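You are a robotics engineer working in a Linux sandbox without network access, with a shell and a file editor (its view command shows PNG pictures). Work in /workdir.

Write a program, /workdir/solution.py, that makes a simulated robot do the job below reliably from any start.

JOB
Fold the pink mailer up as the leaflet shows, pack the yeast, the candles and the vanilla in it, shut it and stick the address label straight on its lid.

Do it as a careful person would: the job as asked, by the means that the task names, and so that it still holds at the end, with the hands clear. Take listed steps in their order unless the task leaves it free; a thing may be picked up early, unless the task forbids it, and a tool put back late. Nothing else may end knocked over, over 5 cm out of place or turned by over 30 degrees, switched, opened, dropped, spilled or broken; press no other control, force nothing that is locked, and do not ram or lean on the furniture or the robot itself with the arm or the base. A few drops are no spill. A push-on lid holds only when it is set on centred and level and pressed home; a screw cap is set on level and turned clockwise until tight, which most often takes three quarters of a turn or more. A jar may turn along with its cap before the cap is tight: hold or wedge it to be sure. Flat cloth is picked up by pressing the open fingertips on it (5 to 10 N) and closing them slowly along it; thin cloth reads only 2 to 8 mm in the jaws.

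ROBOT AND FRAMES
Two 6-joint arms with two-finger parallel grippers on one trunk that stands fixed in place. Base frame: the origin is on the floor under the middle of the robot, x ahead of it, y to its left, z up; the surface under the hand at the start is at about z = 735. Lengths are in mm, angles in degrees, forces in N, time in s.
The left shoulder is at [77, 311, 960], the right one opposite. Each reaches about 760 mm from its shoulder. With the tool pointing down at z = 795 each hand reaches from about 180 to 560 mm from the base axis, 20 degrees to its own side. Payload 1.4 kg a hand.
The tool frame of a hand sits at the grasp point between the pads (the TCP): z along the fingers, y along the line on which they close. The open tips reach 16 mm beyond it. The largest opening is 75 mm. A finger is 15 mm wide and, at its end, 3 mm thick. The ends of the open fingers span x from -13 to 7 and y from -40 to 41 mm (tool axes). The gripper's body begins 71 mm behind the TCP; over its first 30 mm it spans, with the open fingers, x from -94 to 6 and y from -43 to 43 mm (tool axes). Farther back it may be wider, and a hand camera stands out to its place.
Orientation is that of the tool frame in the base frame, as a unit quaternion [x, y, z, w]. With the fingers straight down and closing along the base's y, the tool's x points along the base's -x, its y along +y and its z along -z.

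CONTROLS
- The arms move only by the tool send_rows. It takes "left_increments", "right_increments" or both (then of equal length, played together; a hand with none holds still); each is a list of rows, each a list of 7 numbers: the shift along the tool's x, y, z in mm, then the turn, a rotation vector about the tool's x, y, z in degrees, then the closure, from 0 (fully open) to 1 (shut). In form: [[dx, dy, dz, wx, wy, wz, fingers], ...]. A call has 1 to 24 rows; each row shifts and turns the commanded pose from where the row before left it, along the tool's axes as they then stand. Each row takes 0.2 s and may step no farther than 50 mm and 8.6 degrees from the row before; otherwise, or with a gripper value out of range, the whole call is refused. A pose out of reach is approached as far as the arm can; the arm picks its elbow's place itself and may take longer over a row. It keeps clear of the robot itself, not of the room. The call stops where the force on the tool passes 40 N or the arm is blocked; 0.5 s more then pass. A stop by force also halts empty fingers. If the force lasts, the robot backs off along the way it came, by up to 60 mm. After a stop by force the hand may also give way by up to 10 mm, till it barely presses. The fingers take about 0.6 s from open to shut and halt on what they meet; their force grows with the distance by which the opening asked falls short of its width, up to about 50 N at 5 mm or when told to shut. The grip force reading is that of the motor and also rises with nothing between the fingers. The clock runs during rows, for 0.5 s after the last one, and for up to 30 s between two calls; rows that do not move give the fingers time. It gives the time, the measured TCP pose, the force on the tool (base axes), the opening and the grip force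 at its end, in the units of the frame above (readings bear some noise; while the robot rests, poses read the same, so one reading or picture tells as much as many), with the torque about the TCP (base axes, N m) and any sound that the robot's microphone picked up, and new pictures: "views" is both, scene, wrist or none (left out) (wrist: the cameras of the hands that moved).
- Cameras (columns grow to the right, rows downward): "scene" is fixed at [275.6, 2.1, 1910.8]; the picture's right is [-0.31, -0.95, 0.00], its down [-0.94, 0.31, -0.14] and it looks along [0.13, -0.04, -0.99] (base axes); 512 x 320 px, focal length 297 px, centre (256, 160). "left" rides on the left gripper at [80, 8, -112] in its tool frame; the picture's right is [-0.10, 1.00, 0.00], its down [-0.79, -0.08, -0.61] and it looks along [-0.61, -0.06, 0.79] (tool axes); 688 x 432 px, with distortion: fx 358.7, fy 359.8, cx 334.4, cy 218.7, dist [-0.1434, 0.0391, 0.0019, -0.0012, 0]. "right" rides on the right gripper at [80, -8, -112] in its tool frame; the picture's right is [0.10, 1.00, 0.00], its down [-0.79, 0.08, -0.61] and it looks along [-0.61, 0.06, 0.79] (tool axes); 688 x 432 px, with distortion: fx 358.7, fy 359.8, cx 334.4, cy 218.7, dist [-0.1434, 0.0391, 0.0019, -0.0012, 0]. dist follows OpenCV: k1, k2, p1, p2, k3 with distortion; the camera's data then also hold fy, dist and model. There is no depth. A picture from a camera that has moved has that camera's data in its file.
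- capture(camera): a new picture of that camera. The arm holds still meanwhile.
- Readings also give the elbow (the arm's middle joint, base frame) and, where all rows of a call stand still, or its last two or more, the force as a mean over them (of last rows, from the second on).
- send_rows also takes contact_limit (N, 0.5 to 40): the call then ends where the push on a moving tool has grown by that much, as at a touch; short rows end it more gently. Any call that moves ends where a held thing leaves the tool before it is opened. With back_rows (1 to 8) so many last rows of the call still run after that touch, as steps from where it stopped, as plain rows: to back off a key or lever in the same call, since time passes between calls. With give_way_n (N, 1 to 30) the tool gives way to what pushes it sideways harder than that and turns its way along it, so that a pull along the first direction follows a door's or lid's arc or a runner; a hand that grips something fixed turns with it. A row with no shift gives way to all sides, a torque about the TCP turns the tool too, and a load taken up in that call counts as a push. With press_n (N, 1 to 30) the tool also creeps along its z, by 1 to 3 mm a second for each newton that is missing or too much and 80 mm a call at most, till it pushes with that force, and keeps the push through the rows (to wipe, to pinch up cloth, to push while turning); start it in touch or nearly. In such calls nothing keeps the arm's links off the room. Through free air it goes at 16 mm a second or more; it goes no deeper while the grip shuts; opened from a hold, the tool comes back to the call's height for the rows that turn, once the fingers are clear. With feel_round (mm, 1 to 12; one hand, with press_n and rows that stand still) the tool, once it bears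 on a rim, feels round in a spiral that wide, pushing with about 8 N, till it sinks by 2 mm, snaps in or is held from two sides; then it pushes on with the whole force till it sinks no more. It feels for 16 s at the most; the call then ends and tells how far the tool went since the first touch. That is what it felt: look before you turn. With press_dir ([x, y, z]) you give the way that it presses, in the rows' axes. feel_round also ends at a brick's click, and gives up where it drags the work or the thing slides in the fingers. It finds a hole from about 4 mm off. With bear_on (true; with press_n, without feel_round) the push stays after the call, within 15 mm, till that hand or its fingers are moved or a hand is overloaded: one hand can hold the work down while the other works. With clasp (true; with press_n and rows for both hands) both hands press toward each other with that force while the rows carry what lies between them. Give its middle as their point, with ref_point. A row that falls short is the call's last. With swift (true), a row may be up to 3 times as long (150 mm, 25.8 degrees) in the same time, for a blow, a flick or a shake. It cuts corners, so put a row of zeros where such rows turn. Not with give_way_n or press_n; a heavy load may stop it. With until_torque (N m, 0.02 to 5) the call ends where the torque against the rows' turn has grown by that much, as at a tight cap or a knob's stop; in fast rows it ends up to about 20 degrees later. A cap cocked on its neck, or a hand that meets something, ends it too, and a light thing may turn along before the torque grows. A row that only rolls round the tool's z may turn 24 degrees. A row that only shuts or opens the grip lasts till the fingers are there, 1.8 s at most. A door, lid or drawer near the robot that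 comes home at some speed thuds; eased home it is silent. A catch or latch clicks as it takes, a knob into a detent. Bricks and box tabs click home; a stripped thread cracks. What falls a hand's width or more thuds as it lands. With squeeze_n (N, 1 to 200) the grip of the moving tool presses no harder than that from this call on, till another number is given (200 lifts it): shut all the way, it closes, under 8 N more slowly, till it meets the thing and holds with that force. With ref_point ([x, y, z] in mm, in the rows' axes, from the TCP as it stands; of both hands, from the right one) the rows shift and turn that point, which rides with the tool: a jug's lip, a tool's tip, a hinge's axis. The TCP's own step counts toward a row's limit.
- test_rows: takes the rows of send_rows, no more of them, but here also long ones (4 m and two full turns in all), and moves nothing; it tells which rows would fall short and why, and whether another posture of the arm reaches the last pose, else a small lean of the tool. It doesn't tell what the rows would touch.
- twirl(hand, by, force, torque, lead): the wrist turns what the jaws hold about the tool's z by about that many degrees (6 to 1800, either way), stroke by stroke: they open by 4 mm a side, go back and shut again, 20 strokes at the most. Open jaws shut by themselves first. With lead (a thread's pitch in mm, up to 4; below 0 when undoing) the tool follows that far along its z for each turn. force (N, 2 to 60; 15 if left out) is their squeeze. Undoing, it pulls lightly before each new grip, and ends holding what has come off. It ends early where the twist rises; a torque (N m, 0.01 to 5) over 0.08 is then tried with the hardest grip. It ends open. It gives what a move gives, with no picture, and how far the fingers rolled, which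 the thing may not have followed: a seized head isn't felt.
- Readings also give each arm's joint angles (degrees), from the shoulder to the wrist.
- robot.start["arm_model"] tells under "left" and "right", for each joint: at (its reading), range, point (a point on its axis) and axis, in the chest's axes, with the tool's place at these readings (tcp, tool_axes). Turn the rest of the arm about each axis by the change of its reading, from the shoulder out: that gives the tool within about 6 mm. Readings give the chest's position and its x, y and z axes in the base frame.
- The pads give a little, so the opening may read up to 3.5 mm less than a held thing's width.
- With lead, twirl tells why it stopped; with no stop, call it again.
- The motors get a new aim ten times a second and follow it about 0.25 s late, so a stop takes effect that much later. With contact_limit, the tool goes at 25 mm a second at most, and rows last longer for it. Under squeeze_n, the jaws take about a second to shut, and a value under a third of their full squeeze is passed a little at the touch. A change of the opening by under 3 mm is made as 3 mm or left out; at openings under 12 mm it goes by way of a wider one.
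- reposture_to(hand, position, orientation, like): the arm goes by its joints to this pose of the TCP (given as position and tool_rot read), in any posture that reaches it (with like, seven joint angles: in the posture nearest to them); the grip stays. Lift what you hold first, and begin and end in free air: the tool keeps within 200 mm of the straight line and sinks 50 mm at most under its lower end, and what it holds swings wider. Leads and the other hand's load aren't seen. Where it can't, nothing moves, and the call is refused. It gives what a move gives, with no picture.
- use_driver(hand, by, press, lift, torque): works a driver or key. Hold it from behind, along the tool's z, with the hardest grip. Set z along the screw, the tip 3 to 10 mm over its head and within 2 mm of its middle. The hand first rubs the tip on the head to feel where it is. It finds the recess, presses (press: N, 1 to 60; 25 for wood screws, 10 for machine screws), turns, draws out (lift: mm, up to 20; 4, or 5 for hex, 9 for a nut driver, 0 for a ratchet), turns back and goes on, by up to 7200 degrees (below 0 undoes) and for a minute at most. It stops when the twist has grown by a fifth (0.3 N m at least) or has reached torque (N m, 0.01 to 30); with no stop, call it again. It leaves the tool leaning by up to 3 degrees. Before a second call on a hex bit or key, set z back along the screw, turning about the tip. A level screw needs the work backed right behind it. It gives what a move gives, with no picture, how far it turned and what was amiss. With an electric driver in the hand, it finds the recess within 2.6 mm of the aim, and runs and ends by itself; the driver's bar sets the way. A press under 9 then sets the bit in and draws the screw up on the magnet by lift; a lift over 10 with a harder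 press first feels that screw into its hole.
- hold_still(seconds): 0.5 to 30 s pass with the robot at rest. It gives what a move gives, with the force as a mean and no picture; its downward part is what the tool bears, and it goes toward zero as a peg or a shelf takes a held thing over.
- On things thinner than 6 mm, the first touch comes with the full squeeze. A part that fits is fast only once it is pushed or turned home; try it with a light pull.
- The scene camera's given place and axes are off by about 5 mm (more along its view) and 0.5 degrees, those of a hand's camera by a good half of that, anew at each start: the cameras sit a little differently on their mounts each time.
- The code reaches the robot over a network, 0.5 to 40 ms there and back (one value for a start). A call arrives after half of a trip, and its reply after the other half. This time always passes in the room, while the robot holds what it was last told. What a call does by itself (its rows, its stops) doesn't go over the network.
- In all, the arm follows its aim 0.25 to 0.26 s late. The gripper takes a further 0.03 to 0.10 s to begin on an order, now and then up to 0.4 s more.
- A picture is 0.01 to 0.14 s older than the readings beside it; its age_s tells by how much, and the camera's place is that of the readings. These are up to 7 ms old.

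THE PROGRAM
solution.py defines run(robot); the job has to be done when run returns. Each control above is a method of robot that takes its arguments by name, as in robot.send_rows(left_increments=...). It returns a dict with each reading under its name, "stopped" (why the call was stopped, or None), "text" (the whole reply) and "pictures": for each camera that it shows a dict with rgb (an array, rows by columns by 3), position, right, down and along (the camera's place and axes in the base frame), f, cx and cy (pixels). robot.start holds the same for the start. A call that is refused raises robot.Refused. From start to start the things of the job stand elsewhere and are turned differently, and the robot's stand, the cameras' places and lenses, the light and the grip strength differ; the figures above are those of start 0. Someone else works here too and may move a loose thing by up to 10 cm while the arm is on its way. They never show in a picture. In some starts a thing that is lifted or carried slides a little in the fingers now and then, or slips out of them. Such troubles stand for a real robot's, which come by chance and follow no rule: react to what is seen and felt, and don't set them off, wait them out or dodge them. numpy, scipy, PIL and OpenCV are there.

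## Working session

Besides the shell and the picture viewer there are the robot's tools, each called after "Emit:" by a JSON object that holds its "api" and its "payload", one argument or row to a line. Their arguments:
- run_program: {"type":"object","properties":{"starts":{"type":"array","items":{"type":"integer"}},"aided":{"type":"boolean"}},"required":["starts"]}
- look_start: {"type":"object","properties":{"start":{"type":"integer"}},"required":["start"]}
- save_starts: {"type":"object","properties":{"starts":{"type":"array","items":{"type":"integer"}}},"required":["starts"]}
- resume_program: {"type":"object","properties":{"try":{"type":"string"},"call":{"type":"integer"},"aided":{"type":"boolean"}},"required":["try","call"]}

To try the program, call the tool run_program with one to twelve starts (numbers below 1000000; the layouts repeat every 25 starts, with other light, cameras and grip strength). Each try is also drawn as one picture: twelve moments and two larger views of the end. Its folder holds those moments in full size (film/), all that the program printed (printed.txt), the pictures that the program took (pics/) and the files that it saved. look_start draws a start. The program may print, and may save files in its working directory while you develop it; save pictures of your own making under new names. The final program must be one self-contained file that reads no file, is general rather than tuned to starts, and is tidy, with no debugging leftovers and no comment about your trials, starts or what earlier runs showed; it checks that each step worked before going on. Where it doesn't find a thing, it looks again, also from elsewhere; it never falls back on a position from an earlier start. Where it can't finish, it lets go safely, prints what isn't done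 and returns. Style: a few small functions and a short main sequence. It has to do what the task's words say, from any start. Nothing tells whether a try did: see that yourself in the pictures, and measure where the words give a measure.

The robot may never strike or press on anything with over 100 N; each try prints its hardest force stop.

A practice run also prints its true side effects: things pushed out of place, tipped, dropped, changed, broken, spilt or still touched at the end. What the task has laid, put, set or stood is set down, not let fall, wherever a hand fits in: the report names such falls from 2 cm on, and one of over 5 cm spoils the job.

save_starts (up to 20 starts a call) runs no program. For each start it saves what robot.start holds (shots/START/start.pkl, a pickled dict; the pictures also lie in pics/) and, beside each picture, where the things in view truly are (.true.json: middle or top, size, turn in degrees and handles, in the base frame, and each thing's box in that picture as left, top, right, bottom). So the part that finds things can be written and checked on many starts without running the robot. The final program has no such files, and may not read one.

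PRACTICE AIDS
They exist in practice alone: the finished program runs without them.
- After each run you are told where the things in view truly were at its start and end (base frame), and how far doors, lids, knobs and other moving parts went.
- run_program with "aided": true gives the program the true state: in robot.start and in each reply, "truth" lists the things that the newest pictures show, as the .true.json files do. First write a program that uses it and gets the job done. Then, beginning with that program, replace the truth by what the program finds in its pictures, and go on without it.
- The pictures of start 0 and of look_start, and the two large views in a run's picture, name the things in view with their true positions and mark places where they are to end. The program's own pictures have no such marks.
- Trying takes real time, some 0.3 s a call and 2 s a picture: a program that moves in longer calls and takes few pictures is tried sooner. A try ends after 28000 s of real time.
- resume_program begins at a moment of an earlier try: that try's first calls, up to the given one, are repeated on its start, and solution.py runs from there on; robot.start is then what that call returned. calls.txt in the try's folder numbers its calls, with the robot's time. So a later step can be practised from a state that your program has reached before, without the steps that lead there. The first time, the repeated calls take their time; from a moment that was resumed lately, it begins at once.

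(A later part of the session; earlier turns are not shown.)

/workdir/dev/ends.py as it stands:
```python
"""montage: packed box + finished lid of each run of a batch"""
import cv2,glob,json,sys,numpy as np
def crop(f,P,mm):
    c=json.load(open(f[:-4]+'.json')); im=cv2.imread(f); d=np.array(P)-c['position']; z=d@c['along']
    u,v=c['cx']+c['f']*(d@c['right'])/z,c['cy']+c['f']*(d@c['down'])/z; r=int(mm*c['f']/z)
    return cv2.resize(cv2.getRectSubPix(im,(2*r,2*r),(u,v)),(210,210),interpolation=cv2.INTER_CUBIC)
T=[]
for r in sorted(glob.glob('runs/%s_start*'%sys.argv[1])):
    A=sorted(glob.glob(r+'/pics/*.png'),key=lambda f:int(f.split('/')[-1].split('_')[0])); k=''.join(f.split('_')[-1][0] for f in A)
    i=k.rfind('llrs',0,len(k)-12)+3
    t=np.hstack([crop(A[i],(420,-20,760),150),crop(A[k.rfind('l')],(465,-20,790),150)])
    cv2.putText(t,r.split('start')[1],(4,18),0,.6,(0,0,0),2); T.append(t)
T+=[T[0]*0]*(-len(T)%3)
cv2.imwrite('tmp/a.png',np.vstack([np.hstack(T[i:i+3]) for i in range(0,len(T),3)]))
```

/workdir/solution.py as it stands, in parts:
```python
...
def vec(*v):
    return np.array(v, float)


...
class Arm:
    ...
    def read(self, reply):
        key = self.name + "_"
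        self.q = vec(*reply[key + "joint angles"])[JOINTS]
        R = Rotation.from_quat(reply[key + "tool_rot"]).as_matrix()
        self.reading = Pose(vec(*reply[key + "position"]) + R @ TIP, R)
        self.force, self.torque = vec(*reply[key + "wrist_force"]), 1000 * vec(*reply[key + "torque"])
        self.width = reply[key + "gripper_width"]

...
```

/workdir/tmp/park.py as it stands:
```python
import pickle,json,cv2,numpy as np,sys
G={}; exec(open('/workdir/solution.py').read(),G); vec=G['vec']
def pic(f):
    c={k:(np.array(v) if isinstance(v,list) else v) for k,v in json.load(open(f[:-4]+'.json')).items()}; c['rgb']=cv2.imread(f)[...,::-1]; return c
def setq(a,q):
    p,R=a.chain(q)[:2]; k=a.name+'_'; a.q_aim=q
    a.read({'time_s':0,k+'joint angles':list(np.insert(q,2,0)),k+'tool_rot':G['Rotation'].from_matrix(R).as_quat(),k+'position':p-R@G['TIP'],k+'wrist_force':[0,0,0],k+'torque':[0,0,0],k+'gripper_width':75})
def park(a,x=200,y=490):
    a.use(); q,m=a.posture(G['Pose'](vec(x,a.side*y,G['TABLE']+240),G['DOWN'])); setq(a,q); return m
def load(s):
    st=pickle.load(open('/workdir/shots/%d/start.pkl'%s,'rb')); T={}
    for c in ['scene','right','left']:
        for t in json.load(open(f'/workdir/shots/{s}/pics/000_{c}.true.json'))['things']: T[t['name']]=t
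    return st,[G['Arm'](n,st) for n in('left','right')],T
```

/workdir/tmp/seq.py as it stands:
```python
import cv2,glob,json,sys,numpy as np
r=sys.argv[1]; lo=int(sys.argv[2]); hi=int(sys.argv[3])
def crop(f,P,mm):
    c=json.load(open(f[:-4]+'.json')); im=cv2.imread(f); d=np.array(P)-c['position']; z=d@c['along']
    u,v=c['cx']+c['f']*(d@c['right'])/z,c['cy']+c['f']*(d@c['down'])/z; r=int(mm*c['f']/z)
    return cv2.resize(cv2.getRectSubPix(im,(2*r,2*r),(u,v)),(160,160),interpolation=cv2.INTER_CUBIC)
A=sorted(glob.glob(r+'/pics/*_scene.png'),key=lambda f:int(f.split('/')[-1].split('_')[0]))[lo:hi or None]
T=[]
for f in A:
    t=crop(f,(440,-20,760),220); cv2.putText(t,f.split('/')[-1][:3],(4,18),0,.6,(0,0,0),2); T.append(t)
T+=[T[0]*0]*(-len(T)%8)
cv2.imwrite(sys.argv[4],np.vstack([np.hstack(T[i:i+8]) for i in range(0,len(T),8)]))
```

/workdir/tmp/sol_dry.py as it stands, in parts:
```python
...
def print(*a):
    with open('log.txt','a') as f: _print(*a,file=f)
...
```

Emit:
{"api": "run_program", "payload": {
  "starts": [293,287,285,296,291,276,275,278,280,283,289,298]
}}

```text
start 293: the program ran to its end; ended at 1524 s after 992 calls; force stops 0; side effects: none; picture: runs/119_start293/film.png
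truly, at the start (base frame, mm): pink mailer middle [317.0, -53.0, 736.0], turned -97.0 degrees; yeast middle [418.0, 411.0, 745.0], turned -24.0 degrees; pink mailer inside top [321.0, -54.0, 738.0], turned -97.0 degrees; candles middle [462.0, 224.0, 744.0], turned 106.0 degrees; vanilla middle [319.0, 394.0, 744.0], turned -59.0 degrees; address label middle [466.0, -380.0, 810.0], turned -80.0 degrees; pink mailer right outer wall middle [301.0, -185.0, 736.0], turned to 0.0 degrees (shut 90.0, open 0.0); pink mailer back wall middle [412.0, -64.0, 736.0], turned to -0.0 degrees (shut 90.0, open 0.0); pink mailer right back ear middle [397.0, -186.0, 736.0], turned to 0.0 degrees (shut 90.0, open 0.0); pink mailer right wall top middle [297.0, -223.0, 736.0], turned to 0.0 degrees (shut 90.0, open 0.0); pink mailer front wall middle [222.0, -42.0, 736.0], turned to 0.0 degrees (shut 90.0, open 0.0); pink mailer right front ear middle [209.0, -164.0, 736.0], turned to -0.0 degrees (shut 90.0, open 0.0); pink mailer left inner wall middle [341.0, 154.0, 736.0], turned to 0.0 degrees (shut 90.0, open 0.0); pink mailer right inner wall middle [293.0, -260.0, 736.0], turned to 0.0 degrees (shut 90.0, open 0.0); pink mailer left wall top middle [337.0, 117.0, 736.0], turned to 0.0 degrees (shut 90.0, open 0.0); pink mailer right lid wing middle [493.0, -187.0, 736.0], turned to 0.0 degrees (shut 90.0, open 0.0)
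truly, at the end (base frame, mm): pink mailer middle [473.0, 26.0, 736.0], turned -70.0 degrees; address label middle [482.0, 6.0, 805.0], turned -70.0 degrees; label feeder middle [506.0, -373.0, 772.0], turned -80.0 degrees
truly, parts that move: pink mailer right outer wall turns from 90 (shut) to 0 (open) degrees: 0 at the start, 0 to 90.5 on the way, 89.6 at the end; pink mailer back wall turns from 90 (shut) to 0 (open) degrees: -0 at the start, -0 to 111.5 on the way, 91.1 at the end; pink mailer right back ear turns from 90 (shut) to 0 (open) degrees: 0 at the start, -1.7 to 152.9 on the way, 89.6 at the end; pink mailer right wall top turns from 90 (shut) to 0 (open) degrees: 0 at the start, 0 to 92.1 on the way, 91 at the end; pink mailer front wall turns from 90 (shut) to 0 (open) degrees: 0 at the start, 0 to 144.8 on the way, 89.3 at the end; pink mailer right front ear turns from 90 (shut) to 0 (open) degrees: -0 at the start, -22.8 to 155.1 on the way, 89.5 at the end; pink mailer left inner wall turns from 90 (shut) to 0 (open) degrees: 0 at the start, 0 to 136.9 on the way, 88.7 at the end; pink mailer right inner wall turns from 90 (shut) to 0 (open) degrees: 0 at the start, 0 to 136.9 on the way, 88.4 at the end
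The mailer is folded, packed, shut and labelled.

start 287: the program ran to its end; ended at 1793 s after 1156 calls; force stops 0; side effects: none; picture: runs/119_start287/film.png
truly, at the start (base frame, mm): pink mailer middle [447.0, -50.0, 736.0], turned 119.0 degrees; yeast middle [507.0, 299.0, 745.0], turned -166.0 degrees; pink mailer inside top [444.0, -52.0, 738.0], turned 119.0 degrees; candles middle [430.0, 240.0, 744.0], turned -8.0 degrees; vanilla middle [379.0, 360.0, 744.0], turned 115.0 degrees; address label middle [318.0, -480.0, 810.0], turned -104.0 degrees; pink mailer back wall middle [363.0, -97.0, 736.0], turned to -0.0 degrees (shut 90.0, open 0.0); pink mailer lid middle [280.0, -142.0, 736.0], turned to 0.0 degrees (shut 90.0, open 0.0); pink mailer right lid wing middle [225.0, -43.0, 736.0], turned to 0.0 degrees (shut 90.0, open 0.0); pink mailer right back ear middle [305.0, 12.0, 736.0], turned to 0.0 degrees (shut 90.0, open 0.0); pink mailer left lid wing middle [334.0, -241.0, 736.0], turned to 0.0 degrees (shut 90.0, open 0.0); pink mailer tuck flap middle [201.0, -186.0, 736.0], turned to -0.0 degrees (shut 90.0, open 0.0); pink mailer left back ear middle [423.0, -203.0, 736.0], turned to 0.0 degrees (shut 90.0, open 0.0); pink mailer right inner wall middle [347.0, 132.0, 736.0], turned to 0.0 degrees (shut 90.0, open 0.0); pink mailer right outer wall middle [383.0, 66.0, 736.0], turned to 0.0 degrees (shut 90.0, open 0.0); pink mailer right wall top middle [365.0, 100.0, 736.0], turned to 0.0 degrees (shut 90.0, open 0.0)
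truly, at the end (base frame, mm): pink mailer middle [460.0, -30.0, 736.0], turned -68.0 degrees; address label middle [471.0, -51.0, 805.0], turned -69.0 degrees; label feeder middle [357.0, -490.0, 772.0], turned -104.0 degrees
truly, parts that move: pink mailer back wall turns from 90 (shut) to 0 (open) degrees: -0 at the start, -0 to 110.9 on the way, 91.1 at the end; pink mailer lid turns from 90 (shut) to 0 (open) degrees: 0 at the start, -29.8 to 91.5 on the way, 91.1 at the end; pink mailer right lid wing turns from 90 (shut) to 0 (open) degrees: 0 at the start, 0 to 158.3 on the way, 89.2 at the end; pink mailer right back ear turns from 90 (shut) to 0 (open) degrees: 0 at the start, -1.4 to 153.8 on the way, 89.6 at the end; pink mailer left lid wing turns from 90 (shut) to 0 (open) degrees: 0 at the start, 0 to 160.3 on the way, 89.7 at the end; pink mailer tuck flap turns from 90 (shut) to 0 (open) degrees: -0 at the start, -0.3 to 116.6 on the way, 88.5 at the end; pink mailer left back ear turns from 90 (shut) to 0 (open) degrees: 0 at the start, -1.7 to 153.8 on the way, 89.6 at the end; pink mailer right inner wall turns from 90 (shut) to 0 (open) degrees: 0 at the start, 0 to 138.1 on the way, 88.1 at the end
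The mailer is folded, packed, shut and labelled.

start 285: the program ran to its end; ended at 1660 s after 1073 calls; force stops 0; side effects: none; picture: runs/119_start285/film.png
truly, at the start (base frame, mm): pink mailer middle [457.0, -227.0, 736.0], turned 28.0 degrees; yeast middle [320.0, 173.0, 745.0], turned -141.0 degrees; pink mailer inside top [455.0, -223.0, 738.0], turned 28.0 degrees; candles middle [419.0, 194.0, 744.0], turned 1.0 degrees; vanilla middle [576.0, 197.0, 744.0], turned 154.0 degrees; address label middle [385.0, -492.0, 810.0], turned -118.0 degrees; pink mailer tuck flap middle [324.0, 21.0, 736.0], turned to 0.0 degrees (shut 90.0, open 0.0); pink mailer lid middle [367.0, -59.0, 736.0], turned to -0.0 degrees (shut 90.0, open 0.0); pink mailer right lid wing middle [466.0, -5.0, 736.0], turned to 0.0 degrees (shut 90.0, open 0.0); label feeder middle [421.0, -511.0, 772.0], turned -118.0 degrees; pink mailer left inner wall middle [274.0, -325.0, 736.0], turned to 0.0 degrees (shut 90.0, open 0.0); pink mailer left lid wing middle [268.0, -112.0, 736.0], turned to 0.0 degrees (shut 90.0, open 0.0); pink mailer left wall top middle [307.0, -308.0, 736.0], turned to 0.0 degrees (shut 90.0, open 0.0); pink mailer left front ear middle [394.0, -368.0, 736.0], turned to -0.0 degrees (shut 90.0, open 0.0); pink mailer back wall middle [412.0, -142.0, 736.0], turned to -0.0 degrees (shut 90.0, open 0.0); pink mailer left outer wall middle [340.0, -290.0, 736.0], turned to 0.0 degrees (shut 90.0, open 0.0)
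truly, at the end (base frame, mm): pink mailer middle [458.0, -33.0, 736.0], turned -66.0 degrees; address label middle [466.0, -53.0, 805.0], turned -67.0 degrees; label feeder middle [421.0, -511.0, 772.0], turned -118.0 degrees
truly, parts that move: pink mailer tuck flap turns from 90 (shut) to 0 (open) degrees: 0 at the start, -0.3 to 119.3 on the way, 88.5 at the end; pink mailer lid turns from 90 (shut) to 0 (open) degrees: -0 at the start, -34.7 to 91.5 on the way, 91.1 at the end; pink mailer right lid wing turns from 90 (shut) to 0 (open) degrees: 0 at the start, 0 to 157.9 on the way, 89.4 at the end; pink mailer left inner wall turns from 90 (shut) to 0 (open) degrees: 0 at the start, 0 to 136.9 on the way, 89.3 at the end; pink mailer left lid wing turns from 90 (shut) to 0 (open) degrees: 0 at the start, 0 to 160.1 on the way, 89.2 at the end; pink mailer left wall top turns from 90 (shut) to 0 (open) degrees: 0 at the start, 0 to 92.7 on the way, 90.1 at the end; pink mailer left front ear turns from 90 (shut) to 0 (open) degrees: -0 at the start, -20.7 to 154.9 on the way, 89.5 at the end; pink mailer back wall turns from 90 (shut) to 0 (open) degrees: -0 at the start, -0 to 110 on the way, 91.1 at the end
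A move failed (the back wall slipped out of the fingers); going on.
The mailer is folded, packed, shut and labelled.

start 296: the program ran to its end; ended at 1680 s after 1103 calls; force stops 0; side effects: none; picture: runs/119_start296/film.png
truly, at the start (base frame, mm): pink mailer middle [421.0, -56.0, 736.0], turned -98.0 degrees; yeast middle [366.0, 287.0, 745.0], turned -111.0 degrees; pink mailer inside top [425.0, -57.0, 738.0], turned -98.0 degrees; candles middle [562.0, 166.0, 744.0], turned -168.0 degrees; vanilla middle [502.0, 378.0, 744.0], turned 163.0 degrees; address label middle [392.0, -428.0, 810.0], turned -68.0 degrees; label feeder middle [429.0, -413.0, 772.0], turned -68.0 degrees; pink mailer left inner wall middle [449.0, 150.0, 736.0], turned to 0.0 degrees (shut 90.0, open 0.0); pink mailer left front ear middle [344.0, 78.0, 736.0], turned to -0.0 degrees (shut 90.0, open 0.0); pink mailer left wall top middle [444.0, 113.0, 736.0], turned to 0.0 degrees (shut 90.0, open 0.0); pink mailer left outer wall middle [439.0, 76.0, 736.0], turned to 0.0 degrees (shut 90.0, open 0.0); pink mailer left back ear middle [531.0, 53.0, 736.0], turned to 0.0 degrees (shut 90.0, open 0.0); pink mailer front wall middle [326.0, -43.0, 736.0], turned to 0.0 degrees (shut 90.0, open 0.0); pink mailer right inner wall middle [393.0, -262.0, 736.0], turned to 0.0 degrees (shut 90.0, open 0.0); pink mailer right wall top middle [398.0, -225.0, 736.0], turned to 0.0 degrees (shut 90.0, open 0.0); pink mailer back wall middle [516.0, -69.0, 736.0], turned to -0.0 degrees (shut 90.0, open 0.0)
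truly, at the end (base frame, mm): pink mailer middle [456.0, 29.0, 736.0], turned -65.0 degrees; address label middle [467.0, 8.0, 805.0], turned -66.0 degrees; label feeder middle [429.0, -413.0, 772.0], turned -68.0 degrees
truly, parts that move: pink mailer left inner wall turns from 90 (shut) to 0 (open) degrees: 0 at the start, 0 to 128.4 on the way, 89.1 at the end; pink mailer left front ear turns from 90 (shut) to 0 (open) degrees: -0 at the start, -1.1 to 155 on the way, 89.5 at the end; pink mailer left wall top turns from 90 (shut) to 0 (open) degrees: 0 at the start, -0.2 to 92.1 on the way, 90.3 at the end; pink mailer left outer wall turns from 90 (shut) to 0 (open) degrees: 0 at the start, 0 to 90.5 on the way, 89.6 at the end; pink mailer left back ear turns from 90 (shut) to 0 (open) degrees: 0 at the start, -1.4 to 153.1 on the way, 89.6 at the end; pink mailer front wall turns from 90 (shut) to 0 (open) degrees: 0 at the start, 0 to 134.5 on the way, 89.3 at the end; pink mailer right inner wall turns from 90 (shut) to 0 (open) degrees: 0 at the start, 0 to 137.6 on the way, 87.8 at the end; pink mailer right wall top turns from 90 (shut) to 0 (open) degrees: 0 at the start, -0.1 to 93.1 on the way, 91.6 at the end
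A move failed (the back wall slipped out of the fingers); going on.
A move failed (the back wall slipped out of the fingers); going on.
A move failed (the back wall slipped out of the fingers); going on.
The mailer is folded, packed, shut and labelled.

start 291: the program ran to its end; ended at 1498 s after 984 calls; force stops 0; side effects: none; picture: runs/119_start291/film.png
truly, at the start (base frame, mm): pink mailer middle [423.0, -97.0, 736.0], turned -66.0 degrees; yeast middle [325.0, 271.0, 745.0], turned 148.0 degrees; pink mailer inside top [426.0, -95.0, 738.0], turned -66.0 degrees; candles middle [470.0, 403.0, 744.0], turned -42.0 degrees; vanilla middle [480.0, 281.0, 744.0], turned -64.0 degrees; address label middle [447.0, -411.0, 810.0], turned -126.0 degrees; pink mailer left inner wall middle [337.0, 93.0, 736.0], turned to 0.0 degrees (shut 90.0, open 0.0); pink mailer left wall top middle [353.0, 59.0, 736.0], turned to 0.0 degrees (shut 90.0, open 0.0); pink mailer left outer wall middle [368.0, 25.0, 736.0], turned to 0.0 degrees (shut 90.0, open 0.0); label feeder middle [480.0, -435.0, 772.0], turned -126.0 degrees; pink mailer left front ear middle [286.0, -23.0, 736.0], turned to -0.0 degrees (shut 90.0, open 0.0); pink mailer left back ear middle [459.0, 54.0, 736.0], turned to 0.0 degrees (shut 90.0, open 0.0); pink mailer right front ear middle [386.0, -247.0, 736.0], turned to -0.0 degrees (shut 90.0, open 0.0); pink mailer left lid wing middle [551.0, 85.0, 736.0], turned to 0.0 degrees (shut 90.0, open 0.0); pink mailer right inner wall middle [508.0, -286.0, 736.0], turned to 0.0 degrees (shut 90.0, open 0.0); pink mailer right wall top middle [492.0, -252.0, 736.0], turned to 0.0 degrees (shut 90.0, open 0.0)
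truly, at the end (base frame, mm): pink mailer middle [469.0, 13.0, 736.0], turned -61.0 degrees; address label middle [479.0, -5.0, 805.0], turned -63.0 degrees; label feeder middle [480.0, -435.0, 772.0], turned -126.0 degrees
truly, parts that move: pink mailer left inner wall turns from 90 (shut) to 0 (open) degrees: 0 at the start, 0 to 137.1 on the way, 89 at the end; pink mailer left wall top turns from 90 (shut) to 0 (open) degrees: 0 at the start, -0.1 to 92.7 on the way, 90.4 at the end; pink mailer left outer wall turns from 90 (shut) to 0 (open) degrees: 0 at the start, -0.1 to 90.5 on the way, 89.6 at the end; pink mailer left front ear turns from 90 (shut) to 0 (open) degrees: -0 at the start, -27.5 to 154.4 on the way, 89.5 at the end; pink mailer left back ear turns from 90 (shut) to 0 (open) degrees: 0 at the start, -1.4 to 155.4 on the way, 89.6 at the end; pink mailer right front ear turns from 90 (shut) to 0 (open) degrees: -0 at the start, -27.5 to 155 on the way, 89.5 at the end; pink mailer left lid wing turns from 90 (shut) to 0 (open) degrees: 0 at the start, -0.1 to 160 on the way, 89.3 at the end; pink mailer right inner wall turns from 90 (shut) to 0 (open) degrees: 0 at the start, 0 to 136.9 on the way, 86.9 at the end
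A move failed (the back wall slipped out of the fingers); going on.
The mailer is folded, packed, shut and labelled.

start 276: the program ran to its end; ended at 1435 s after 917 calls; force stops 0; side effects: none; picture: runs/119_start276/film.png
truly, at the start (base frame, mm): pink mailer middle [391.0, -69.0, 736.0], turned -83.0 degrees; yeast middle [578.0, 170.0, 745.0], turned 99.0 degrees; pink mailer inside top [395.0, -68.0, 738.0], turned -83.0 degrees; candles middle [449.0, 262.0, 744.0], turned 11.0 degrees; vanilla middle [396.0, 413.0, 744.0], turned -90.0 degrees; address label middle [490.0, -453.0, 810.0], turned -80.0 degrees; pink mailer front wall middle [296.0, -80.0, 736.0], turned to 0.0 degrees (shut 90.0, open 0.0); pink mailer right front ear middle [311.0, -202.0, 736.0], turned to -0.0 degrees (shut 90.0, open 0.0); pink mailer right outer wall middle [407.0, -201.0, 736.0], turned to 0.0 degrees (shut 90.0, open 0.0); pink mailer left inner wall middle [367.0, 138.0, 736.0], turned to 0.0 degrees (shut 90.0, open 0.0); pink mailer right wall top middle [411.0, -239.0, 736.0], turned to 0.0 degrees (shut 90.0, open 0.0); pink mailer left wall top middle [372.0, 101.0, 736.0], turned to 0.0 degrees (shut 90.0, open 0.0); pink mailer left front ear middle [283.0, 42.0, 736.0], turned to -0.0 degrees (shut 90.0, open 0.0); pink mailer left outer wall middle [376.0, 63.0, 736.0], turned to 0.0 degrees (shut 90.0, open 0.0); pink mailer right inner wall middle [415.0, -276.0, 736.0], turned to 0.0 degrees (shut 90.0, open 0.0); pink mailer back wall middle [487.0, -58.0, 736.0], turned to -0.0 degrees (shut 90.0, open 0.0)
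truly, at the end (base frame, mm): pink mailer middle [464.0, -20.0, 736.0], turned -70.0 degrees; address label middle [478.0, -41.0, 805.0], turned -70.0 degrees; label feeder middle [530.0, -446.0, 772.0], turned -80.0 degrees
truly, parts that move: pink mailer front wall turns from 90 (shut) to 0 (open) degrees: 0 at the start, 0 to 145.1 on the way, 89.3 at the end; pink mailer right front ear turns from 90 (shut) to 0 (open) degrees: -0 at the start, -23.8 to 155.9 on the way, 89.5 at the end; pink mailer right outer wall turns from 90 (shut) to 0 (open) degrees: 0 at the start, -1.3 to 90.5 on the way, 89.6 at the end; pink mailer left inner wall turns from 90 (shut) to 0 (open) degrees: 0 at the start, 0 to 136.5 on the way, 89.7 at the end; pink mailer right wall top turns from 90 (shut) to 0 (open) degrees: 0 at the start, 0 to 92.7 on the way, 91.7 at the end; pink mailer left wall top turns from 90 (shut) to 0 (open) degrees: 0 at the start, 0 to 91.8 on the way, 89.7 at the end; pink mailer left front ear turns from 90 (shut) to 0 (open) degrees: -0 at the start, -23.8 to 155.3 on the way, 89.5 at the end; pink mailer left outer wall turns from 90 (shut) to 0 (open) degrees: 0 at the start, 0 to 90.5 on the way, 89.6 at the end
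The mailer is folded, packed, shut and labelled.

start 275: the program ran to its end; ended at 1479 s after 973 calls; force stops 0; side effects: none; picture: runs/119_start275/film.png
truly, at the start (base frame, mm): pink mailer middle [450.0, -136.0, 736.0], turned -52.0 degrees; yeast middle [465.0, 204.0, 745.0], turned 171.0 degrees; pink mailer inside top [454.0, -133.0, 738.0], turned -52.0 degrees; candles middle [534.0, 195.0, 744.0], turned -178.0 degrees; vanilla middle [336.0, 235.0, 744.0], turned 178.0 degrees; address label middle [385.0, -446.0, 810.0], turned -125.0 degrees; pink mailer left front ear middle [300.0, -97.0, 736.0], turned to -0.0 degrees (shut 90.0, open 0.0); pink mailer front wall middle [375.0, -195.0, 736.0], turned to 0.0 degrees (shut 90.0, open 0.0); pink mailer left outer wall middle [369.0, -31.0, 736.0], turned to 0.0 degrees (shut 90.0, open 0.0); pink mailer left wall top middle [345.0, -1.0, 736.0], turned to 0.0 degrees (shut 90.0, open 0.0); pink mailer left inner wall middle [322.0, 28.0, 736.0], turned to 0.0 degrees (shut 90.0, open 0.0); pink mailer right front ear middle [451.0, -291.0, 736.0], turned to -0.0 degrees (shut 90.0, open 0.0); pink mailer left back ear middle [450.0, 19.0, 736.0], turned to 0.0 degrees (shut 90.0, open 0.0); pink mailer back wall middle [526.0, -77.0, 736.0], turned to -0.0 degrees (shut 90.0, open 0.0); pink mailer right outer wall middle [532.0, -241.0, 736.0], turned to 0.0 degrees (shut 90.0, open 0.0); pink mailer right wall top middle [555.0, -270.0, 736.0], turned to 0.0 degrees (shut 90.0, open 0.0)
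truly, at the end (base frame, mm): pink mailer middle [463.0, -28.0, 736.0], turned -67.0 degrees; address label middle [476.0, -45.0, 805.0], turned -67.0 degrees; label feeder middle [418.0, -470.0, 772.0], turned -125.0 degrees
truly, parts that move: pink mailer left front ear turns from 90 (shut) to 0 (open) degrees: -0 at the start, -27.9 to 154.2 on the way, 89.5 at the end; pink mailer front wall turns from 90 (shut) to 0 (open) degrees: 0 at the start, 0 to 147.1 on the way, 89.3 at the end; pink mailer left outer wall turns from 90 (shut) to 0 (open) degrees: 0 at the start, 0 to 90.5 on the way, 89.6 at the end; pink mailer left wall top turns from 90 (shut) to 0 (open) degrees: 0 at the start, -0.1 to 91.5 on the way, 88.7 at the end; pink mailer left inner wall turns from 90 (shut) to 0 (open) degrees: 0 at the start, 0 to 137.2 on the way, 90.7 at the end; pink mailer right front ear turns from 90 (shut) to 0 (open) degrees: -0 at the start, -27.9 to 154.7 on the way, 89.5 at the end; pink mailer left back ear turns from 90 (shut) to 0 (open) degrees: 0 at the start, -1.8 to 156.3 on the way, 89.6 at the end; pink mailer back wall turns from 90 (shut) to 0 (open) degrees: -0 at the start, -0 to 111.5 on the way, 91.1 at the end
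The mailer is folded, packed, shut and labelled.

start 278: the program ran to its end; ended at 1528 s after 982 calls; force stops 0; side effects: none; picture: runs/119_start278/film.png
truly, at the start (base frame, mm): pink mailer middle [382.0, 5.0, 736.0], turned -113.0 degrees; yeast middle [298.0, 354.0, 745.0], turned 163.0 degrees; pink mailer inside top [386.0, 4.0, 738.0], turned -113.0 degrees; candles middle [481.0, 305.0, 744.0], turned -7.0 degrees; vanilla middle [388.0, 366.0, 744.0], turned 167.0 degrees; address label middle [472.0, -430.0, 810.0], turned -69.0 degrees; pink mailer right outer wall middle [329.0, -117.0, 736.0], turned to -0.0 degrees (shut 90.0, open 0.0); pink mailer right wall top middle [314.0, -152.0, 737.0], turned to 0.0 degrees (shut 90.0, open 0.0); pink mailer right front ear middle [247.0, -70.0, 737.0], turned to -0.0 degrees (shut 90.0, open 0.0); pink mailer right inner wall middle [299.0, -186.0, 737.0], turned to 0.0 degrees (shut 90.0, open 0.0); pink mailer right back ear middle [420.0, -145.0, 736.0], turned to 0.0 degrees (shut 90.0, open 0.0); pink mailer left inner wall middle [465.0, 196.0, 736.0], turned to 0.0 degrees (shut 90.0, open 0.0); pink mailer left front ear middle [344.0, 155.0, 736.0], turned to -0.0 degrees (shut 90.0, open 0.0); pink mailer left wall top middle [450.0, 162.0, 736.0], turned to 0.0 degrees (shut 90.0, open 0.0); pink mailer front wall middle [294.0, 43.0, 736.0], turned to 0.0 degrees (shut 90.0, open 0.0); pink mailer back wall middle [470.0, -33.0, 736.0], turned to 0.0 degrees (shut 90.0, open 0.0)
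truly, at the end (base frame, mm): address label middle [488.0, -3.0, 805.0], turned -61.0 degrees; label feeder middle [509.0, -416.0, 772.0], turned -69.0 degrees
truly, parts that move: pink mailer right outer wall turns from 90 (shut) to 0 (open) degrees: -0 at the start, -0 to 90.5 on the way, 89.6 at the end; pink mailer right wall top turns from 90 (shut) to 0 (open) degrees: 0 at the start, -0.2 to 92.9 on the way, 91.8 at the end; pink mailer right front ear turns from 90 (shut) to 0 (open) degrees: -0 at the start, -25.9 to 155 on the way, 89.5 at the end; pink mailer right inner wall turns from 90 (shut) to 0 (open) degrees: 0 at the start, 0 to 136.7 on the way, 87.6 at the end; pink mailer right back ear turns from 90 (shut) to 0 (open) degrees: 0 at the start, -1.8 to 152 on the way, 89.6 at the end; pink mailer left inner wall turns from 90 (shut) to 0 (open) degrees: 0 at the start, 0 to 137.9 on the way, 89.1 at the end; pink mailer left front ear turns from 90 (shut) to 0 (open) degrees: -0 at the start, -25.9 to 155 on the way, 89.5 at the end; pink mailer left wall top turns from 90 (shut) to 0 (open) degrees: 0 at the start, -0.2 to 92.9 on the way, 90.3 at the end
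The mailer is folded, packed, shut and labelled.

start 280: the program ran to its end; ended at 1684 s after 1081 calls; force stops 0; side effects: none; picture: runs/119_start280/film.png
truly, at the start (base frame, mm): pink mailer middle [363.0, -24.0, 736.0], turned -100.0 degrees; yeast middle [548.0, 262.0, 745.0], turned 13.0 degrees; pink mailer inside top [367.0, -25.0, 738.0], turned -100.0 degrees; candles middle [566.0, 140.0, 744.0], turned 83.0 degrees; vanilla middle [385.0, 369.0, 744.0], turned 170.0 degrees; address label middle [566.0, -453.0, 810.0], turned -100.0 degrees; pink mailer right outer wall middle [341.0, -155.0, 736.0], turned to 0.0 degrees (shut 90.0, open 0.0); pink mailer right front ear middle [249.0, -129.0, 736.0], turned to -0.0 degrees (shut 90.0, open 0.0); pink mailer right wall top middle [334.0, -193.0, 736.0], turned to 0.0 degrees (shut 90.0, open 0.0); pink mailer right inner wall middle [328.0, -229.0, 736.0], turned to 0.0 degrees (shut 90.0, open 0.0); pink mailer front wall middle [269.0, -8.0, 736.0], turned to 0.0 degrees (shut 90.0, open 0.0); pink mailer right back ear middle [436.0, -161.0, 736.0], turned to 0.0 degrees (shut 90.0, open 0.0); pink mailer back wall middle [458.0, -41.0, 736.0], turned to -0.0 degrees (shut 90.0, open 0.0); pink mailer right lid wing middle [532.0, -168.0, 736.0], turned to 0.0 degrees (shut 90.0, open 0.0); pink mailer left front ear middle [291.0, 113.0, 736.0], turned to -0.0 degrees (shut 90.0, open 0.0); pink mailer left outer wall middle [386.0, 107.0, 736.0], turned to 0.0 degrees (shut 90.0, open 0.0)
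truly, at the end (base frame, mm): pink mailer middle [461.0, -28.0, 736.0], turned -68.0 degrees; address label middle [473.0, -49.0, 805.0], turned -68.0 degrees
truly, parts that move: pink mailer right outer wall turns from 90 (shut) to 0 (open) degrees: 0 at the start, -0.1 to 90.5 on the way, 89.6 at the end; pink mailer right front ear turns from 90 (shut) to 0 (open) degrees: -0 at the start, -21.4 to 154.5 on the way, 89.5 at the end; pink mailer right wall top turns from 90 (shut) to 0 (open) degrees: 0 at the start, 0 to 93.2 on the way, 92.1 at the end; pink mailer right inner wall turns from 90 (shut) to 0 (open) degrees: 0 at the start, 0 to 137.4 on the way, 87.3 at the end; pink mailer front wall turns from 90 (shut) to 0 (open) degrees: 0 at the start, 0 to 144.2 on the way, 89.3 at the end; pink mailer right back ear turns from 90 (shut) to 0 (open) degrees: 0 at the start, -1.4 to 157.2 on the way, 89.6 at the end; pink mailer back wall turns from 90 (shut) to 0 (open) degrees: -0 at the start, -0 to 111.8 on the way, 91.1 at the end; pink mailer right lid wing turns from 90 (shut) to 0 (open) degrees: 0 at the start, 0 to 158.3 on the way, 89.2 at the end
A move failed (the back wall slipped out of the fingers); going on.
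A move failed (the back wall slipped out of the fingers); going on.
The mailer is folded, packed, shut and labelled.

start 283: the program ran to its end; ended at 1972 s after 1148 calls; force stops 1, the hardest at 43 N; side effects: none; picture: runs/119_start283/film.png
truly, at the start (base frame, mm): pink mailer middle [411.0, -176.0, 736.0], turned -78.0 degrees; yeast middle [304.0, 128.0, 745.0], turned -82.0 degrees; pink mailer inside top [415.0, -175.0, 738.0], turned -78.0 degrees; candles middle [416.0, 163.0, 744.0], turned 112.0 degrees; vanilla middle [461.0, 253.0, 744.0], turned -14.0 degrees; address label middle [552.0, -428.0, 810.0], turned -102.0 degrees; pink mailer front wall middle [317.0, -196.0, 736.0], turned to 0.0 degrees (shut 90.0, open 0.0); pink mailer left front ear middle [292.0, -76.0, 736.0], turned to -0.0 degrees (shut 90.0, open 0.0); pink mailer left outer wall middle [383.0, -46.0, 736.0], turned to 0.0 degrees (shut 90.0, open 0.0); pink mailer right front ear middle [344.0, -315.0, 736.0], turned to -0.0 degrees (shut 90.0, open 0.0); pink mailer left wall top middle [375.0, -8.0, 736.0], turned to 0.0 degrees (shut 90.0, open 0.0); pink mailer right outer wall middle [438.0, -306.0, 736.0], turned to 0.0 degrees (shut 90.0, open 0.0); pink mailer left inner wall middle [367.0, 28.0, 736.0], turned to 0.0 degrees (shut 90.0, open 0.0); pink mailer back wall middle [505.0, -155.0, 736.0], turned to -0.0 degrees (shut 90.0, open 0.0); pink mailer left back ear middle [478.0, -36.0, 736.0], turned to 0.0 degrees (shut 90.0, open 0.0); pink mailer right wall top middle [446.0, -343.0, 736.0], turned to 0.0 degrees (shut 90.0, open 0.0)
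truly, at the end (base frame, mm): pink mailer middle [465.0, -9.0, 736.0], turned -65.0 degrees; address label middle [479.0, -30.0, 805.0], turned -65.0 degrees
truly, parts that move: pink mailer front wall turns from 90 (shut) to 0 (open) degrees: 0 at the start, 0 to 146.1 on the way, 89.3 at the end; pink mailer left front ear turns from 90 (shut) to 0 (open) degrees: -0 at the start, -26.9 to 154.8 on the way, 89.5 at the end; pink mailer left outer wall turns from 90 (shut) to 0 (open) degrees: 0 at the start, 0 to 90.5 on the way, 89.6 at the end; pink mailer right front ear turns from 90 (shut) to 0 (open) degrees: -0 at the start, -26.9 to 155.3 on the way, 89.5 at the end; pink mailer left wall top turns from 90 (shut) to 0 (open) degrees: 0 at the start, -0.1 to 92.4 on the way, 90.1 at the end; pink mailer right outer wall turns from 90 (shut) to 0 (open) degrees: 0 at the start, -1.7 to 90.5 on the way, 89.6 at the end; pink mailer left inner wall turns from 90 (shut) to 0 (open) degrees: 0 at the start, 0 to 136.8 on the way, 89.3 at the end; pink mailer back wall turns from 90 (shut) to 0 (open) degrees: -0 at the start, -0 to 111.7 on the way, 91.1 at the end
A move failed (stopped in row 1 (right hand): the force on the tool passed its limit at 43 N (the readings are from after the stop); the commanded pose is now the measured one); going on.
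The mailer is folded, packed, shut and labelled.

start 289: the program ran to its end; ended at 1508 s after 989 calls; force stops 0; side effects: none; picture: runs/119_start289/film.png
truly, at the start (base frame, mm): pink mailer middle [420.0, -182.0, 736.0], turned -102.0 degrees; yeast middle [336.0, 168.0, 745.0], turned -173.0 degrees; pink mailer inside top [424.0, -183.0, 738.0], turned -102.0 degrees; candles middle [621.0, 150.0, 744.0], turned -17.0 degrees; vanilla middle [368.0, 313.0, 744.0], turned -98.0 degrees; address label middle [408.0, -504.0, 810.0], turned -72.0 degrees; pink mailer left front ear middle [352.0, -43.0, 736.0], turned to -0.0 degrees (shut 90.0, open 0.0); pink mailer front wall middle [326.0, -163.0, 736.0], turned to 0.0 degrees (shut 90.0, open 0.0); pink mailer right front ear middle [302.0, -283.0, 736.0], turned to -0.0 degrees (shut 90.0, open 0.0); pink mailer left inner wall middle [462.0, 21.0, 736.0], turned to 0.0 degrees (shut 90.0, open 0.0); pink mailer left wall top middle [454.0, -15.0, 736.0], turned to 0.0 degrees (shut 90.0, open 0.0); pink mailer left outer wall middle [447.0, -52.0, 736.0], turned to 0.0 degrees (shut 90.0, open 0.0); pink mailer right outer wall middle [393.0, -313.0, 736.0], turned to 0.0 degrees (shut 90.0, open 0.0); pink mailer right wall top middle [385.0, -350.0, 736.0], turned to 0.0 degrees (shut 90.0, open 0.0); pink mailer back wall middle [514.0, -202.0, 736.0], turned to -0.0 degrees (shut 90.0, open 0.0); pink mailer right inner wall middle [377.0, -386.0, 736.0], turned to 0.0 degrees (shut 90.0, open 0.0)
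truly, at the end (base frame, mm): pink mailer middle [464.0, -40.0, 736.0], turned -70.0 degrees; address label middle [470.0, -63.0, 805.0], turned -71.0 degrees; label feeder middle [446.0, -492.0, 772.0], turned -72.0 degrees
truly, parts that move: pink mailer left front ear turns from 90 (shut) to 0 (open) degrees: -0 at the start, -23.6 to 154.2 on the way, 89.5 at the end; pink mailer front wall turns from 90 (shut) to 0 (open) degrees: 0 at the start, 0 to 145 on the way, 89.3 at the end; pink mailer right front ear turns from 90 (shut) to 0 (open) degrees: -0 at the start, -23.6 to 154.8 on the way, 89.5 at the end; pink mailer left inner wall turns from 90 (shut) to 0 (open) degrees: 0 at the start, 0 to 136.5 on the way, 89.1 at the end; pink mailer left wall top turns from 90 (shut) to 0 (open) degrees: 0 at the start, 0 to 92.4 on the way, 90.3 at the end; pink mailer left outer wall turns from 90 (shut) to 0 (open) degrees: 0 at the start, 0 to 90.4 on the way, 89.6 at the end; pink mailer right outer wall turns from 90 (shut) to 0 (open) degrees: 0 at the start, -1 to 90.5 on the way, 89.6 at the end; pink mailer right wall top turns from 90 (shut) to 0 (open) degrees: 0 at the start, 0 to 93.2 on the way, 91.8 at the end
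The mailer is folded, packed, shut and labelled.

start 298: the program ran to its end; ended at 1457 s after 951 calls; force stops 0; side effects: none; picture: runs/119_start298/film.png
truly, at the start (base frame, mm): pink mailer middle [410.0, -183.0, 736.0], turned -104.0 degrees; yeast middle [331.0, 130.0, 745.0], turned 25.0 degrees; pink mailer inside top [414.0, -184.0, 738.0], turned -104.0 degrees; candles middle [594.0, 62.0, 744.0], turned -138.0 degrees; vanilla middle [476.0, 150.0, 744.0], turned -73.0 degrees; address label middle [566.0, -504.0, 810.0], turned -70.0 degrees; pink mailer front wall middle [317.0, -160.0, 736.0], turned to 0.0 degrees (shut 90.0, open 0.0); pink mailer right outer wall middle [378.0, -312.0, 736.0], turned to 0.0 degrees (shut 90.0, open 0.0); pink mailer right front ear middle [288.0, -279.0, 736.0], turned to -0.0 degrees (shut 90.0, open 0.0); pink mailer back wall middle [503.0, -207.0, 736.0], turned to -0.0 degrees (shut 90.0, open 0.0); pink mailer right wall top middle [369.0, -349.0, 736.0], turned to 0.0 degrees (shut 90.0, open 0.0); pink mailer right back ear middle [472.0, -325.0, 736.0], turned to 0.0 degrees (shut 90.0, open 0.0); pink mailer right inner wall middle [360.0, -385.0, 736.0], turned to 0.0 degrees (shut 90.0, open 0.0); pink mailer left outer wall middle [442.0, -54.0, 736.0], turned to 0.0 degrees (shut 90.0, open 0.0); pink mailer left front ear middle [348.0, -41.0, 736.0], turned to -0.0 degrees (shut 90.0, open 0.0); pink mailer left back ear middle [532.0, -87.0, 736.0], turned to 0.0 degrees (shut 90.0, open 0.0)
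truly, at the end (base frame, mm): pink mailer middle [463.0, -37.0, 736.0], turned -70.0 degrees; address label middle [471.0, -59.0, 805.0], turned -71.0 degrees
truly, parts that move: pink mailer front wall turns from 90 (shut) to 0 (open) degrees: 0 at the start, 0 to 146.8 on the way, 89.3 at the end; pink mailer right outer wall turns from 90 (shut) to 0 (open) degrees: 0 at the start, -1.5 to 90.5 on the way, 89.6 at the end; pink mailer right front ear turns from 90 (shut) to 0 (open) degrees: -0 at the start, -27.9 to 155.9 on the way, 89.5 at the end; pink mailer back wall turns from 90 (shut) to 0 (open) degrees: -0 at the start, -0 to 111.4 on the way, 91.1 at the end; pink mailer right wall top turns from 90 (shut) to 0 (open) degrees: 0 at the start, 0 to 92.5 on the way, 91.5 at the end; pink mailer right back ear turns from 90 (shut) to 0 (open) degrees: 0 at the start, -1.4 to 154.1 on the way, 89.6 at the end; pink mailer right inner wall turns from 90 (shut) to 0 (open) degrees: 0 at the start, 0 to 136.1 on the way, 87.9 at the end; pink mailer left outer wall turns from 90 (shut) to 0 (open) degrees: 0 at the start, 0 to 90.5 on the way, 89.6 at the end
The mailer is folded, packed, shut and labelled.
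```

```bash
cd /workdir; python3 dev/ends.py 119; python3 tmp/seq.py runs/119_start283 0 0 tmp/c.png; cmp solution.py tmp/final_119.py && cmp solution.py runs/119_start283/solution.py && echo same; python3 - <<'E'
L=[l.split() for l in open('runs/119_start283/calls.txt')]
t0=0; out=''
for l in L:
    n,t,k=int(l[0]),float(l[1]),l[3]
    if n>560: out+= (f'\n[{n}]C ' if k=='capture' else f'h{t-t0:.1f} ' if k=='hold_still' else f'{t-t0:.1f} ')
    t0=t
print('\n'.join(x for x in out.split('\n') if len(x)>70))
E
```

```text
same
3.2 2.1 2.7 3.0 1.2 2.3 0.9 0.9 0.7 0.7 0.7 0.8 0.7 0.7 0.7 0.7 0.7 0.8 0.7 0.8 0.7 h4.5 1.7 0.9 1.4 2.1 1.5 1.4 1.7 h1.0 
[597]C 3.8 5.5 1.3 2.3 5.4 1.3 1.5 1.5 1.5 1.8 5.3 h4.5 3.0 1.3 1.3 0.9 1.8 1.5 1.3 4.1 h1.0 
[625]C 3.8 2.2 1.3 2.3 5.0 1.5 2.1 5.4 h4.5 2.9 1.3 1.3 1.1 1.7 1.5 1.5 1.3 h1.0 
[660]C 3.8 2.3 1.0 1.9 3.2 1.0 1.9 1.1 0.9 0.8 0.7 0.7 0.7 0.7 0.7 1.2 1.9 3.3 1.9 3.2 4.1 h1.0 
[689]C 3.7 3.5 1.7 1.7 2.3 2.6 3.3 1.3 1.5 0.7 1.2 1.1 1.1 1.1 1.2 0.9 1.2 0.9 0.9 0.9 0.9 1.7 0.9 0.7 1.2 1.3 0.7 0.7 0.7 1.9 1.2 h2.5 1.3 0.9 1.3 1.8 3.2 h2.5 1.1 h2.0 1.9 1.1 2.1 1.3 1.6 1.5 1.3 2.3 1.4 1.3 1.5 1.3 1.5 1.3 1.6 1.3 4.2 h1.0 
[754]C 3.8 2.0 1.5 1.6 1.5 2.7 1.9 1.7 2.2 0.7 0.7 1.3 1.5 1.3 1.6 h1.0 
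[777]C 3.8 4.8 1.6 1.5 2.7 2.5 2.6 1.3 1.5 0.7 1.2 1.4 1.1 1.1 1.3 1.4 1.1 0.9 0.8 0.9 1.1 0.9 1.3 0.7 1.2 1.2 0.7 0.8 2.0 1.1 h2.5 2.1 1.0 1.9 1.5 3.7 h2.5 1.1 h2.0 1.9 1.3 2.2 1.8 1.5 2.1 1.3 2.3 1.3 1.3 1.6 1.3 2.0 1.3 1.6 1.1 4.5 h1.0 
[845]C 1.3 1.2 1.3 3.1 1.7 0.9 1.9 3.1 0.7 1.5 1.1 1.3 1.1 1.2 1.7 1.3 h1.0 
[863]C 1.7 1.3 1.1 1.3 3.0 1.1 0.9 1.5 3.2 0.7 1.5 1.1 1.3 1.1 1.2 1.9 1.3 h1.0 
[882]C 1.6 1.1 1.4 2.9 1.1 0.9 1.5 3.0 0.7 1.5 1.1 1.3 1.1 1.2 2.0 1.1 3.7 h1.1 
[907]C 3.8 3.4 1.5 1.5 1.5 2.5 1.9 2.0 1.3 1.1 1.1 3.9 1.4 1.3 1.3 1.1 1.1 h3.5 1.7 1.3 1.6 1.1 0.9 1.9 1.4 1.5 1.3 3.9 h1.0 
[943]C 3.7 3.8 1.6 1.5 1.5 2.7 2.0 5.4 0.9 2.2 1.0 0.9 0.9 1.1 1.0 0.9 0.9 1.6 h3.5 1.1 1.3 1.7 1.0 2.0 1.3 1.5 1.3 5.4 0.7 h1.0 
[980]C 3.7 2.7 1.5 1.5 1.6 2.5 1.9 4.5 2.2 1.3 1.1 0.9 1.4 0.9 0.9 0.9 2.1 h3.5 1.2 1.3 1.7 0.9 2.0 1.3 1.5 1.3 1.5 h1.0 
[1016]C 3.8 3.9 1.2 1.5 1.7 1.8 1.3 1.6 1.1 1.1 1.1 1.8 1.3 1.4 0.9 0.9 1.3 h5.5 2.5 0.8 h1.0 
[1054]C 3.7 2.3 0.9 1.9 3.4 0.9 1.9 0.9 1.2 0.9 1.2 1.0 0.9 0.7 0.9 1.6 3.5 1.5 3.6 2.9 h1.0 
```

View /workdir/tmp/a.png

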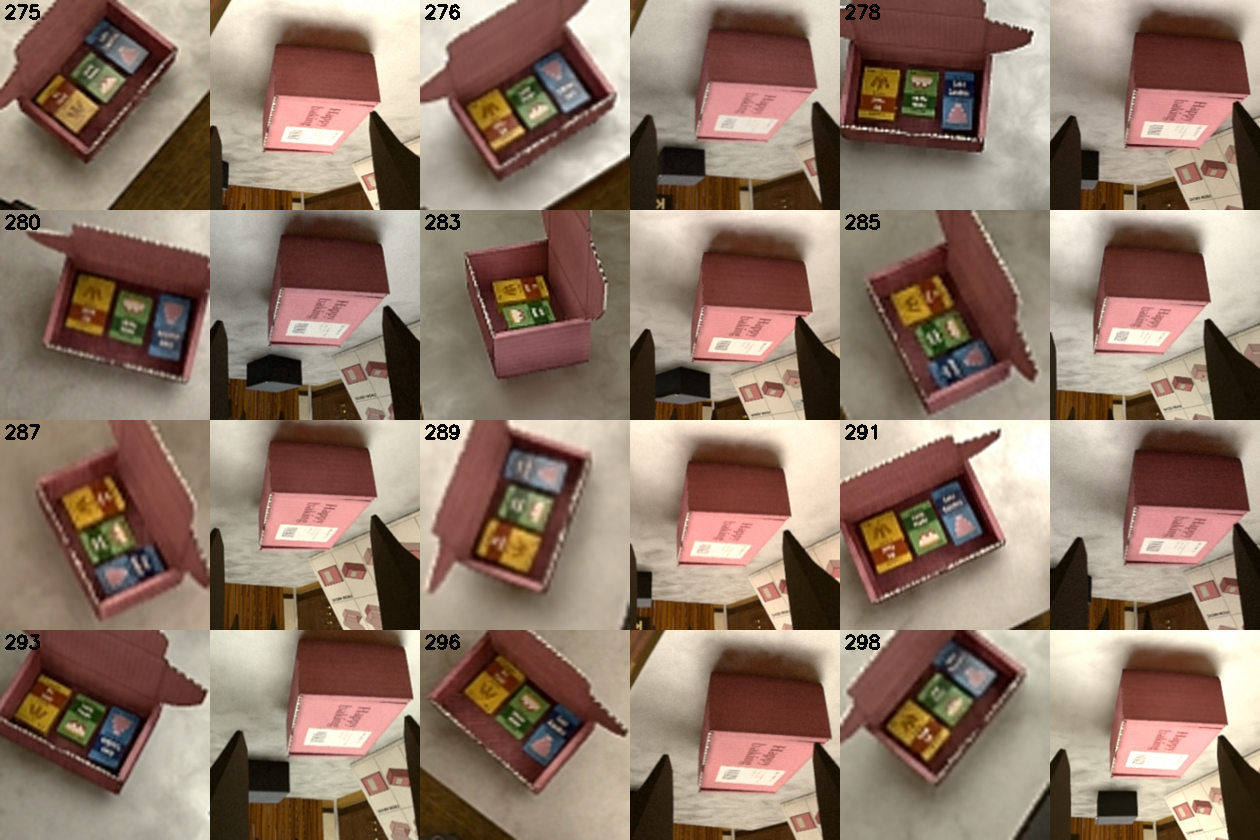

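View /workdir/tmp/c.png

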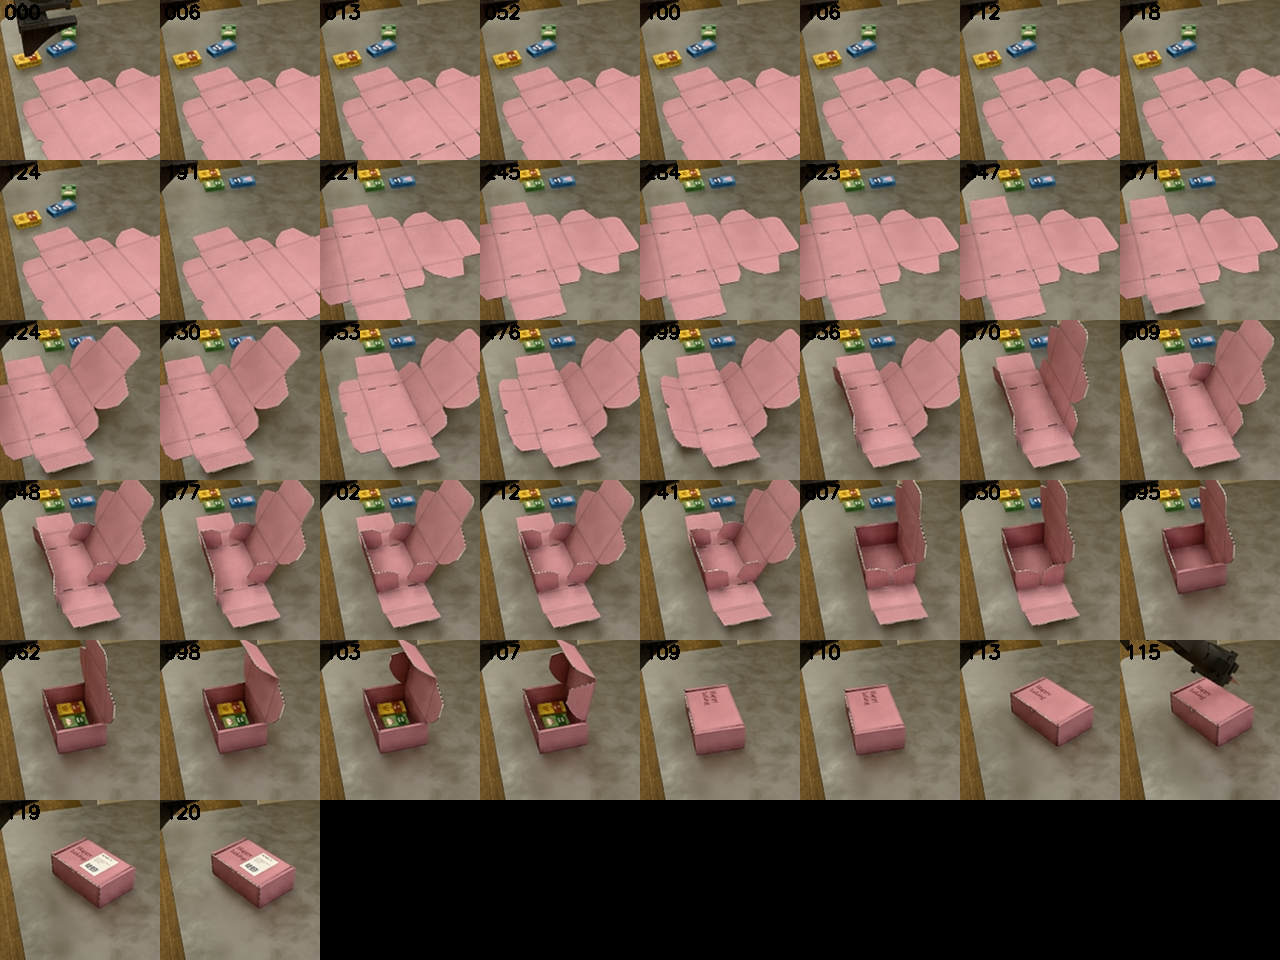

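```bash
cd /workdir && python3 - <<'E'
exec(open('tmp/park.py').read())
import glob
def fs(r,c): return sorted(glob.glob(f'runs/119_start{r}/pics/*_{c}.png'),key=lambda f:int(f.split('/')[-1].split('_')[0]))
f=[f for f in fs(283,'left') if int(f.split('/')[-1].split('_')[0])<962][-1]; print(f)
g=fs(278,'scene')[-1]; v=G['View'](pic(g),[])
lab=G['Block']('pale',85,60,71,71); G['spot'](v,lab,vec(488,-3),40,vec(17,29,41)); 
box=G['Mailer'](); box.state[3:]=90; G['search'](v,box,vec(478,15),50,range(10,50,3)); G['refine'](box,[v],np.r_[10,10,5,np.zeros(len(box.state)-3)])
print('label',lab.state.round(1),'box',box.state[:3].round(1))
cv2.imwrite('tmp/a.png',np.hstack([cv2.imread(f),cv2.resize(cv2.imread(g),(688,432))]))
E
cmp solution.py tmp/final_119.py && echo final-ok; grep -nE "^(import|from) |open\(|imwrite|truth" solution.py
```

```text
runs/119_start283/pics/956_left.png
label [483.3   7.1  28.5] box [473.1  27.1  28.4]
final-ok
7:import math
8:import re
9:from collections import namedtuple
10:from contextlib import contextmanager
11:from functools import lru_cache
13:import cv2
14:import numpy as np
15:from scipy.ndimage import map_coordinates
16:from scipy.spatial.distance import cdist
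17:from scipy.spatial.transform import Rotation
```

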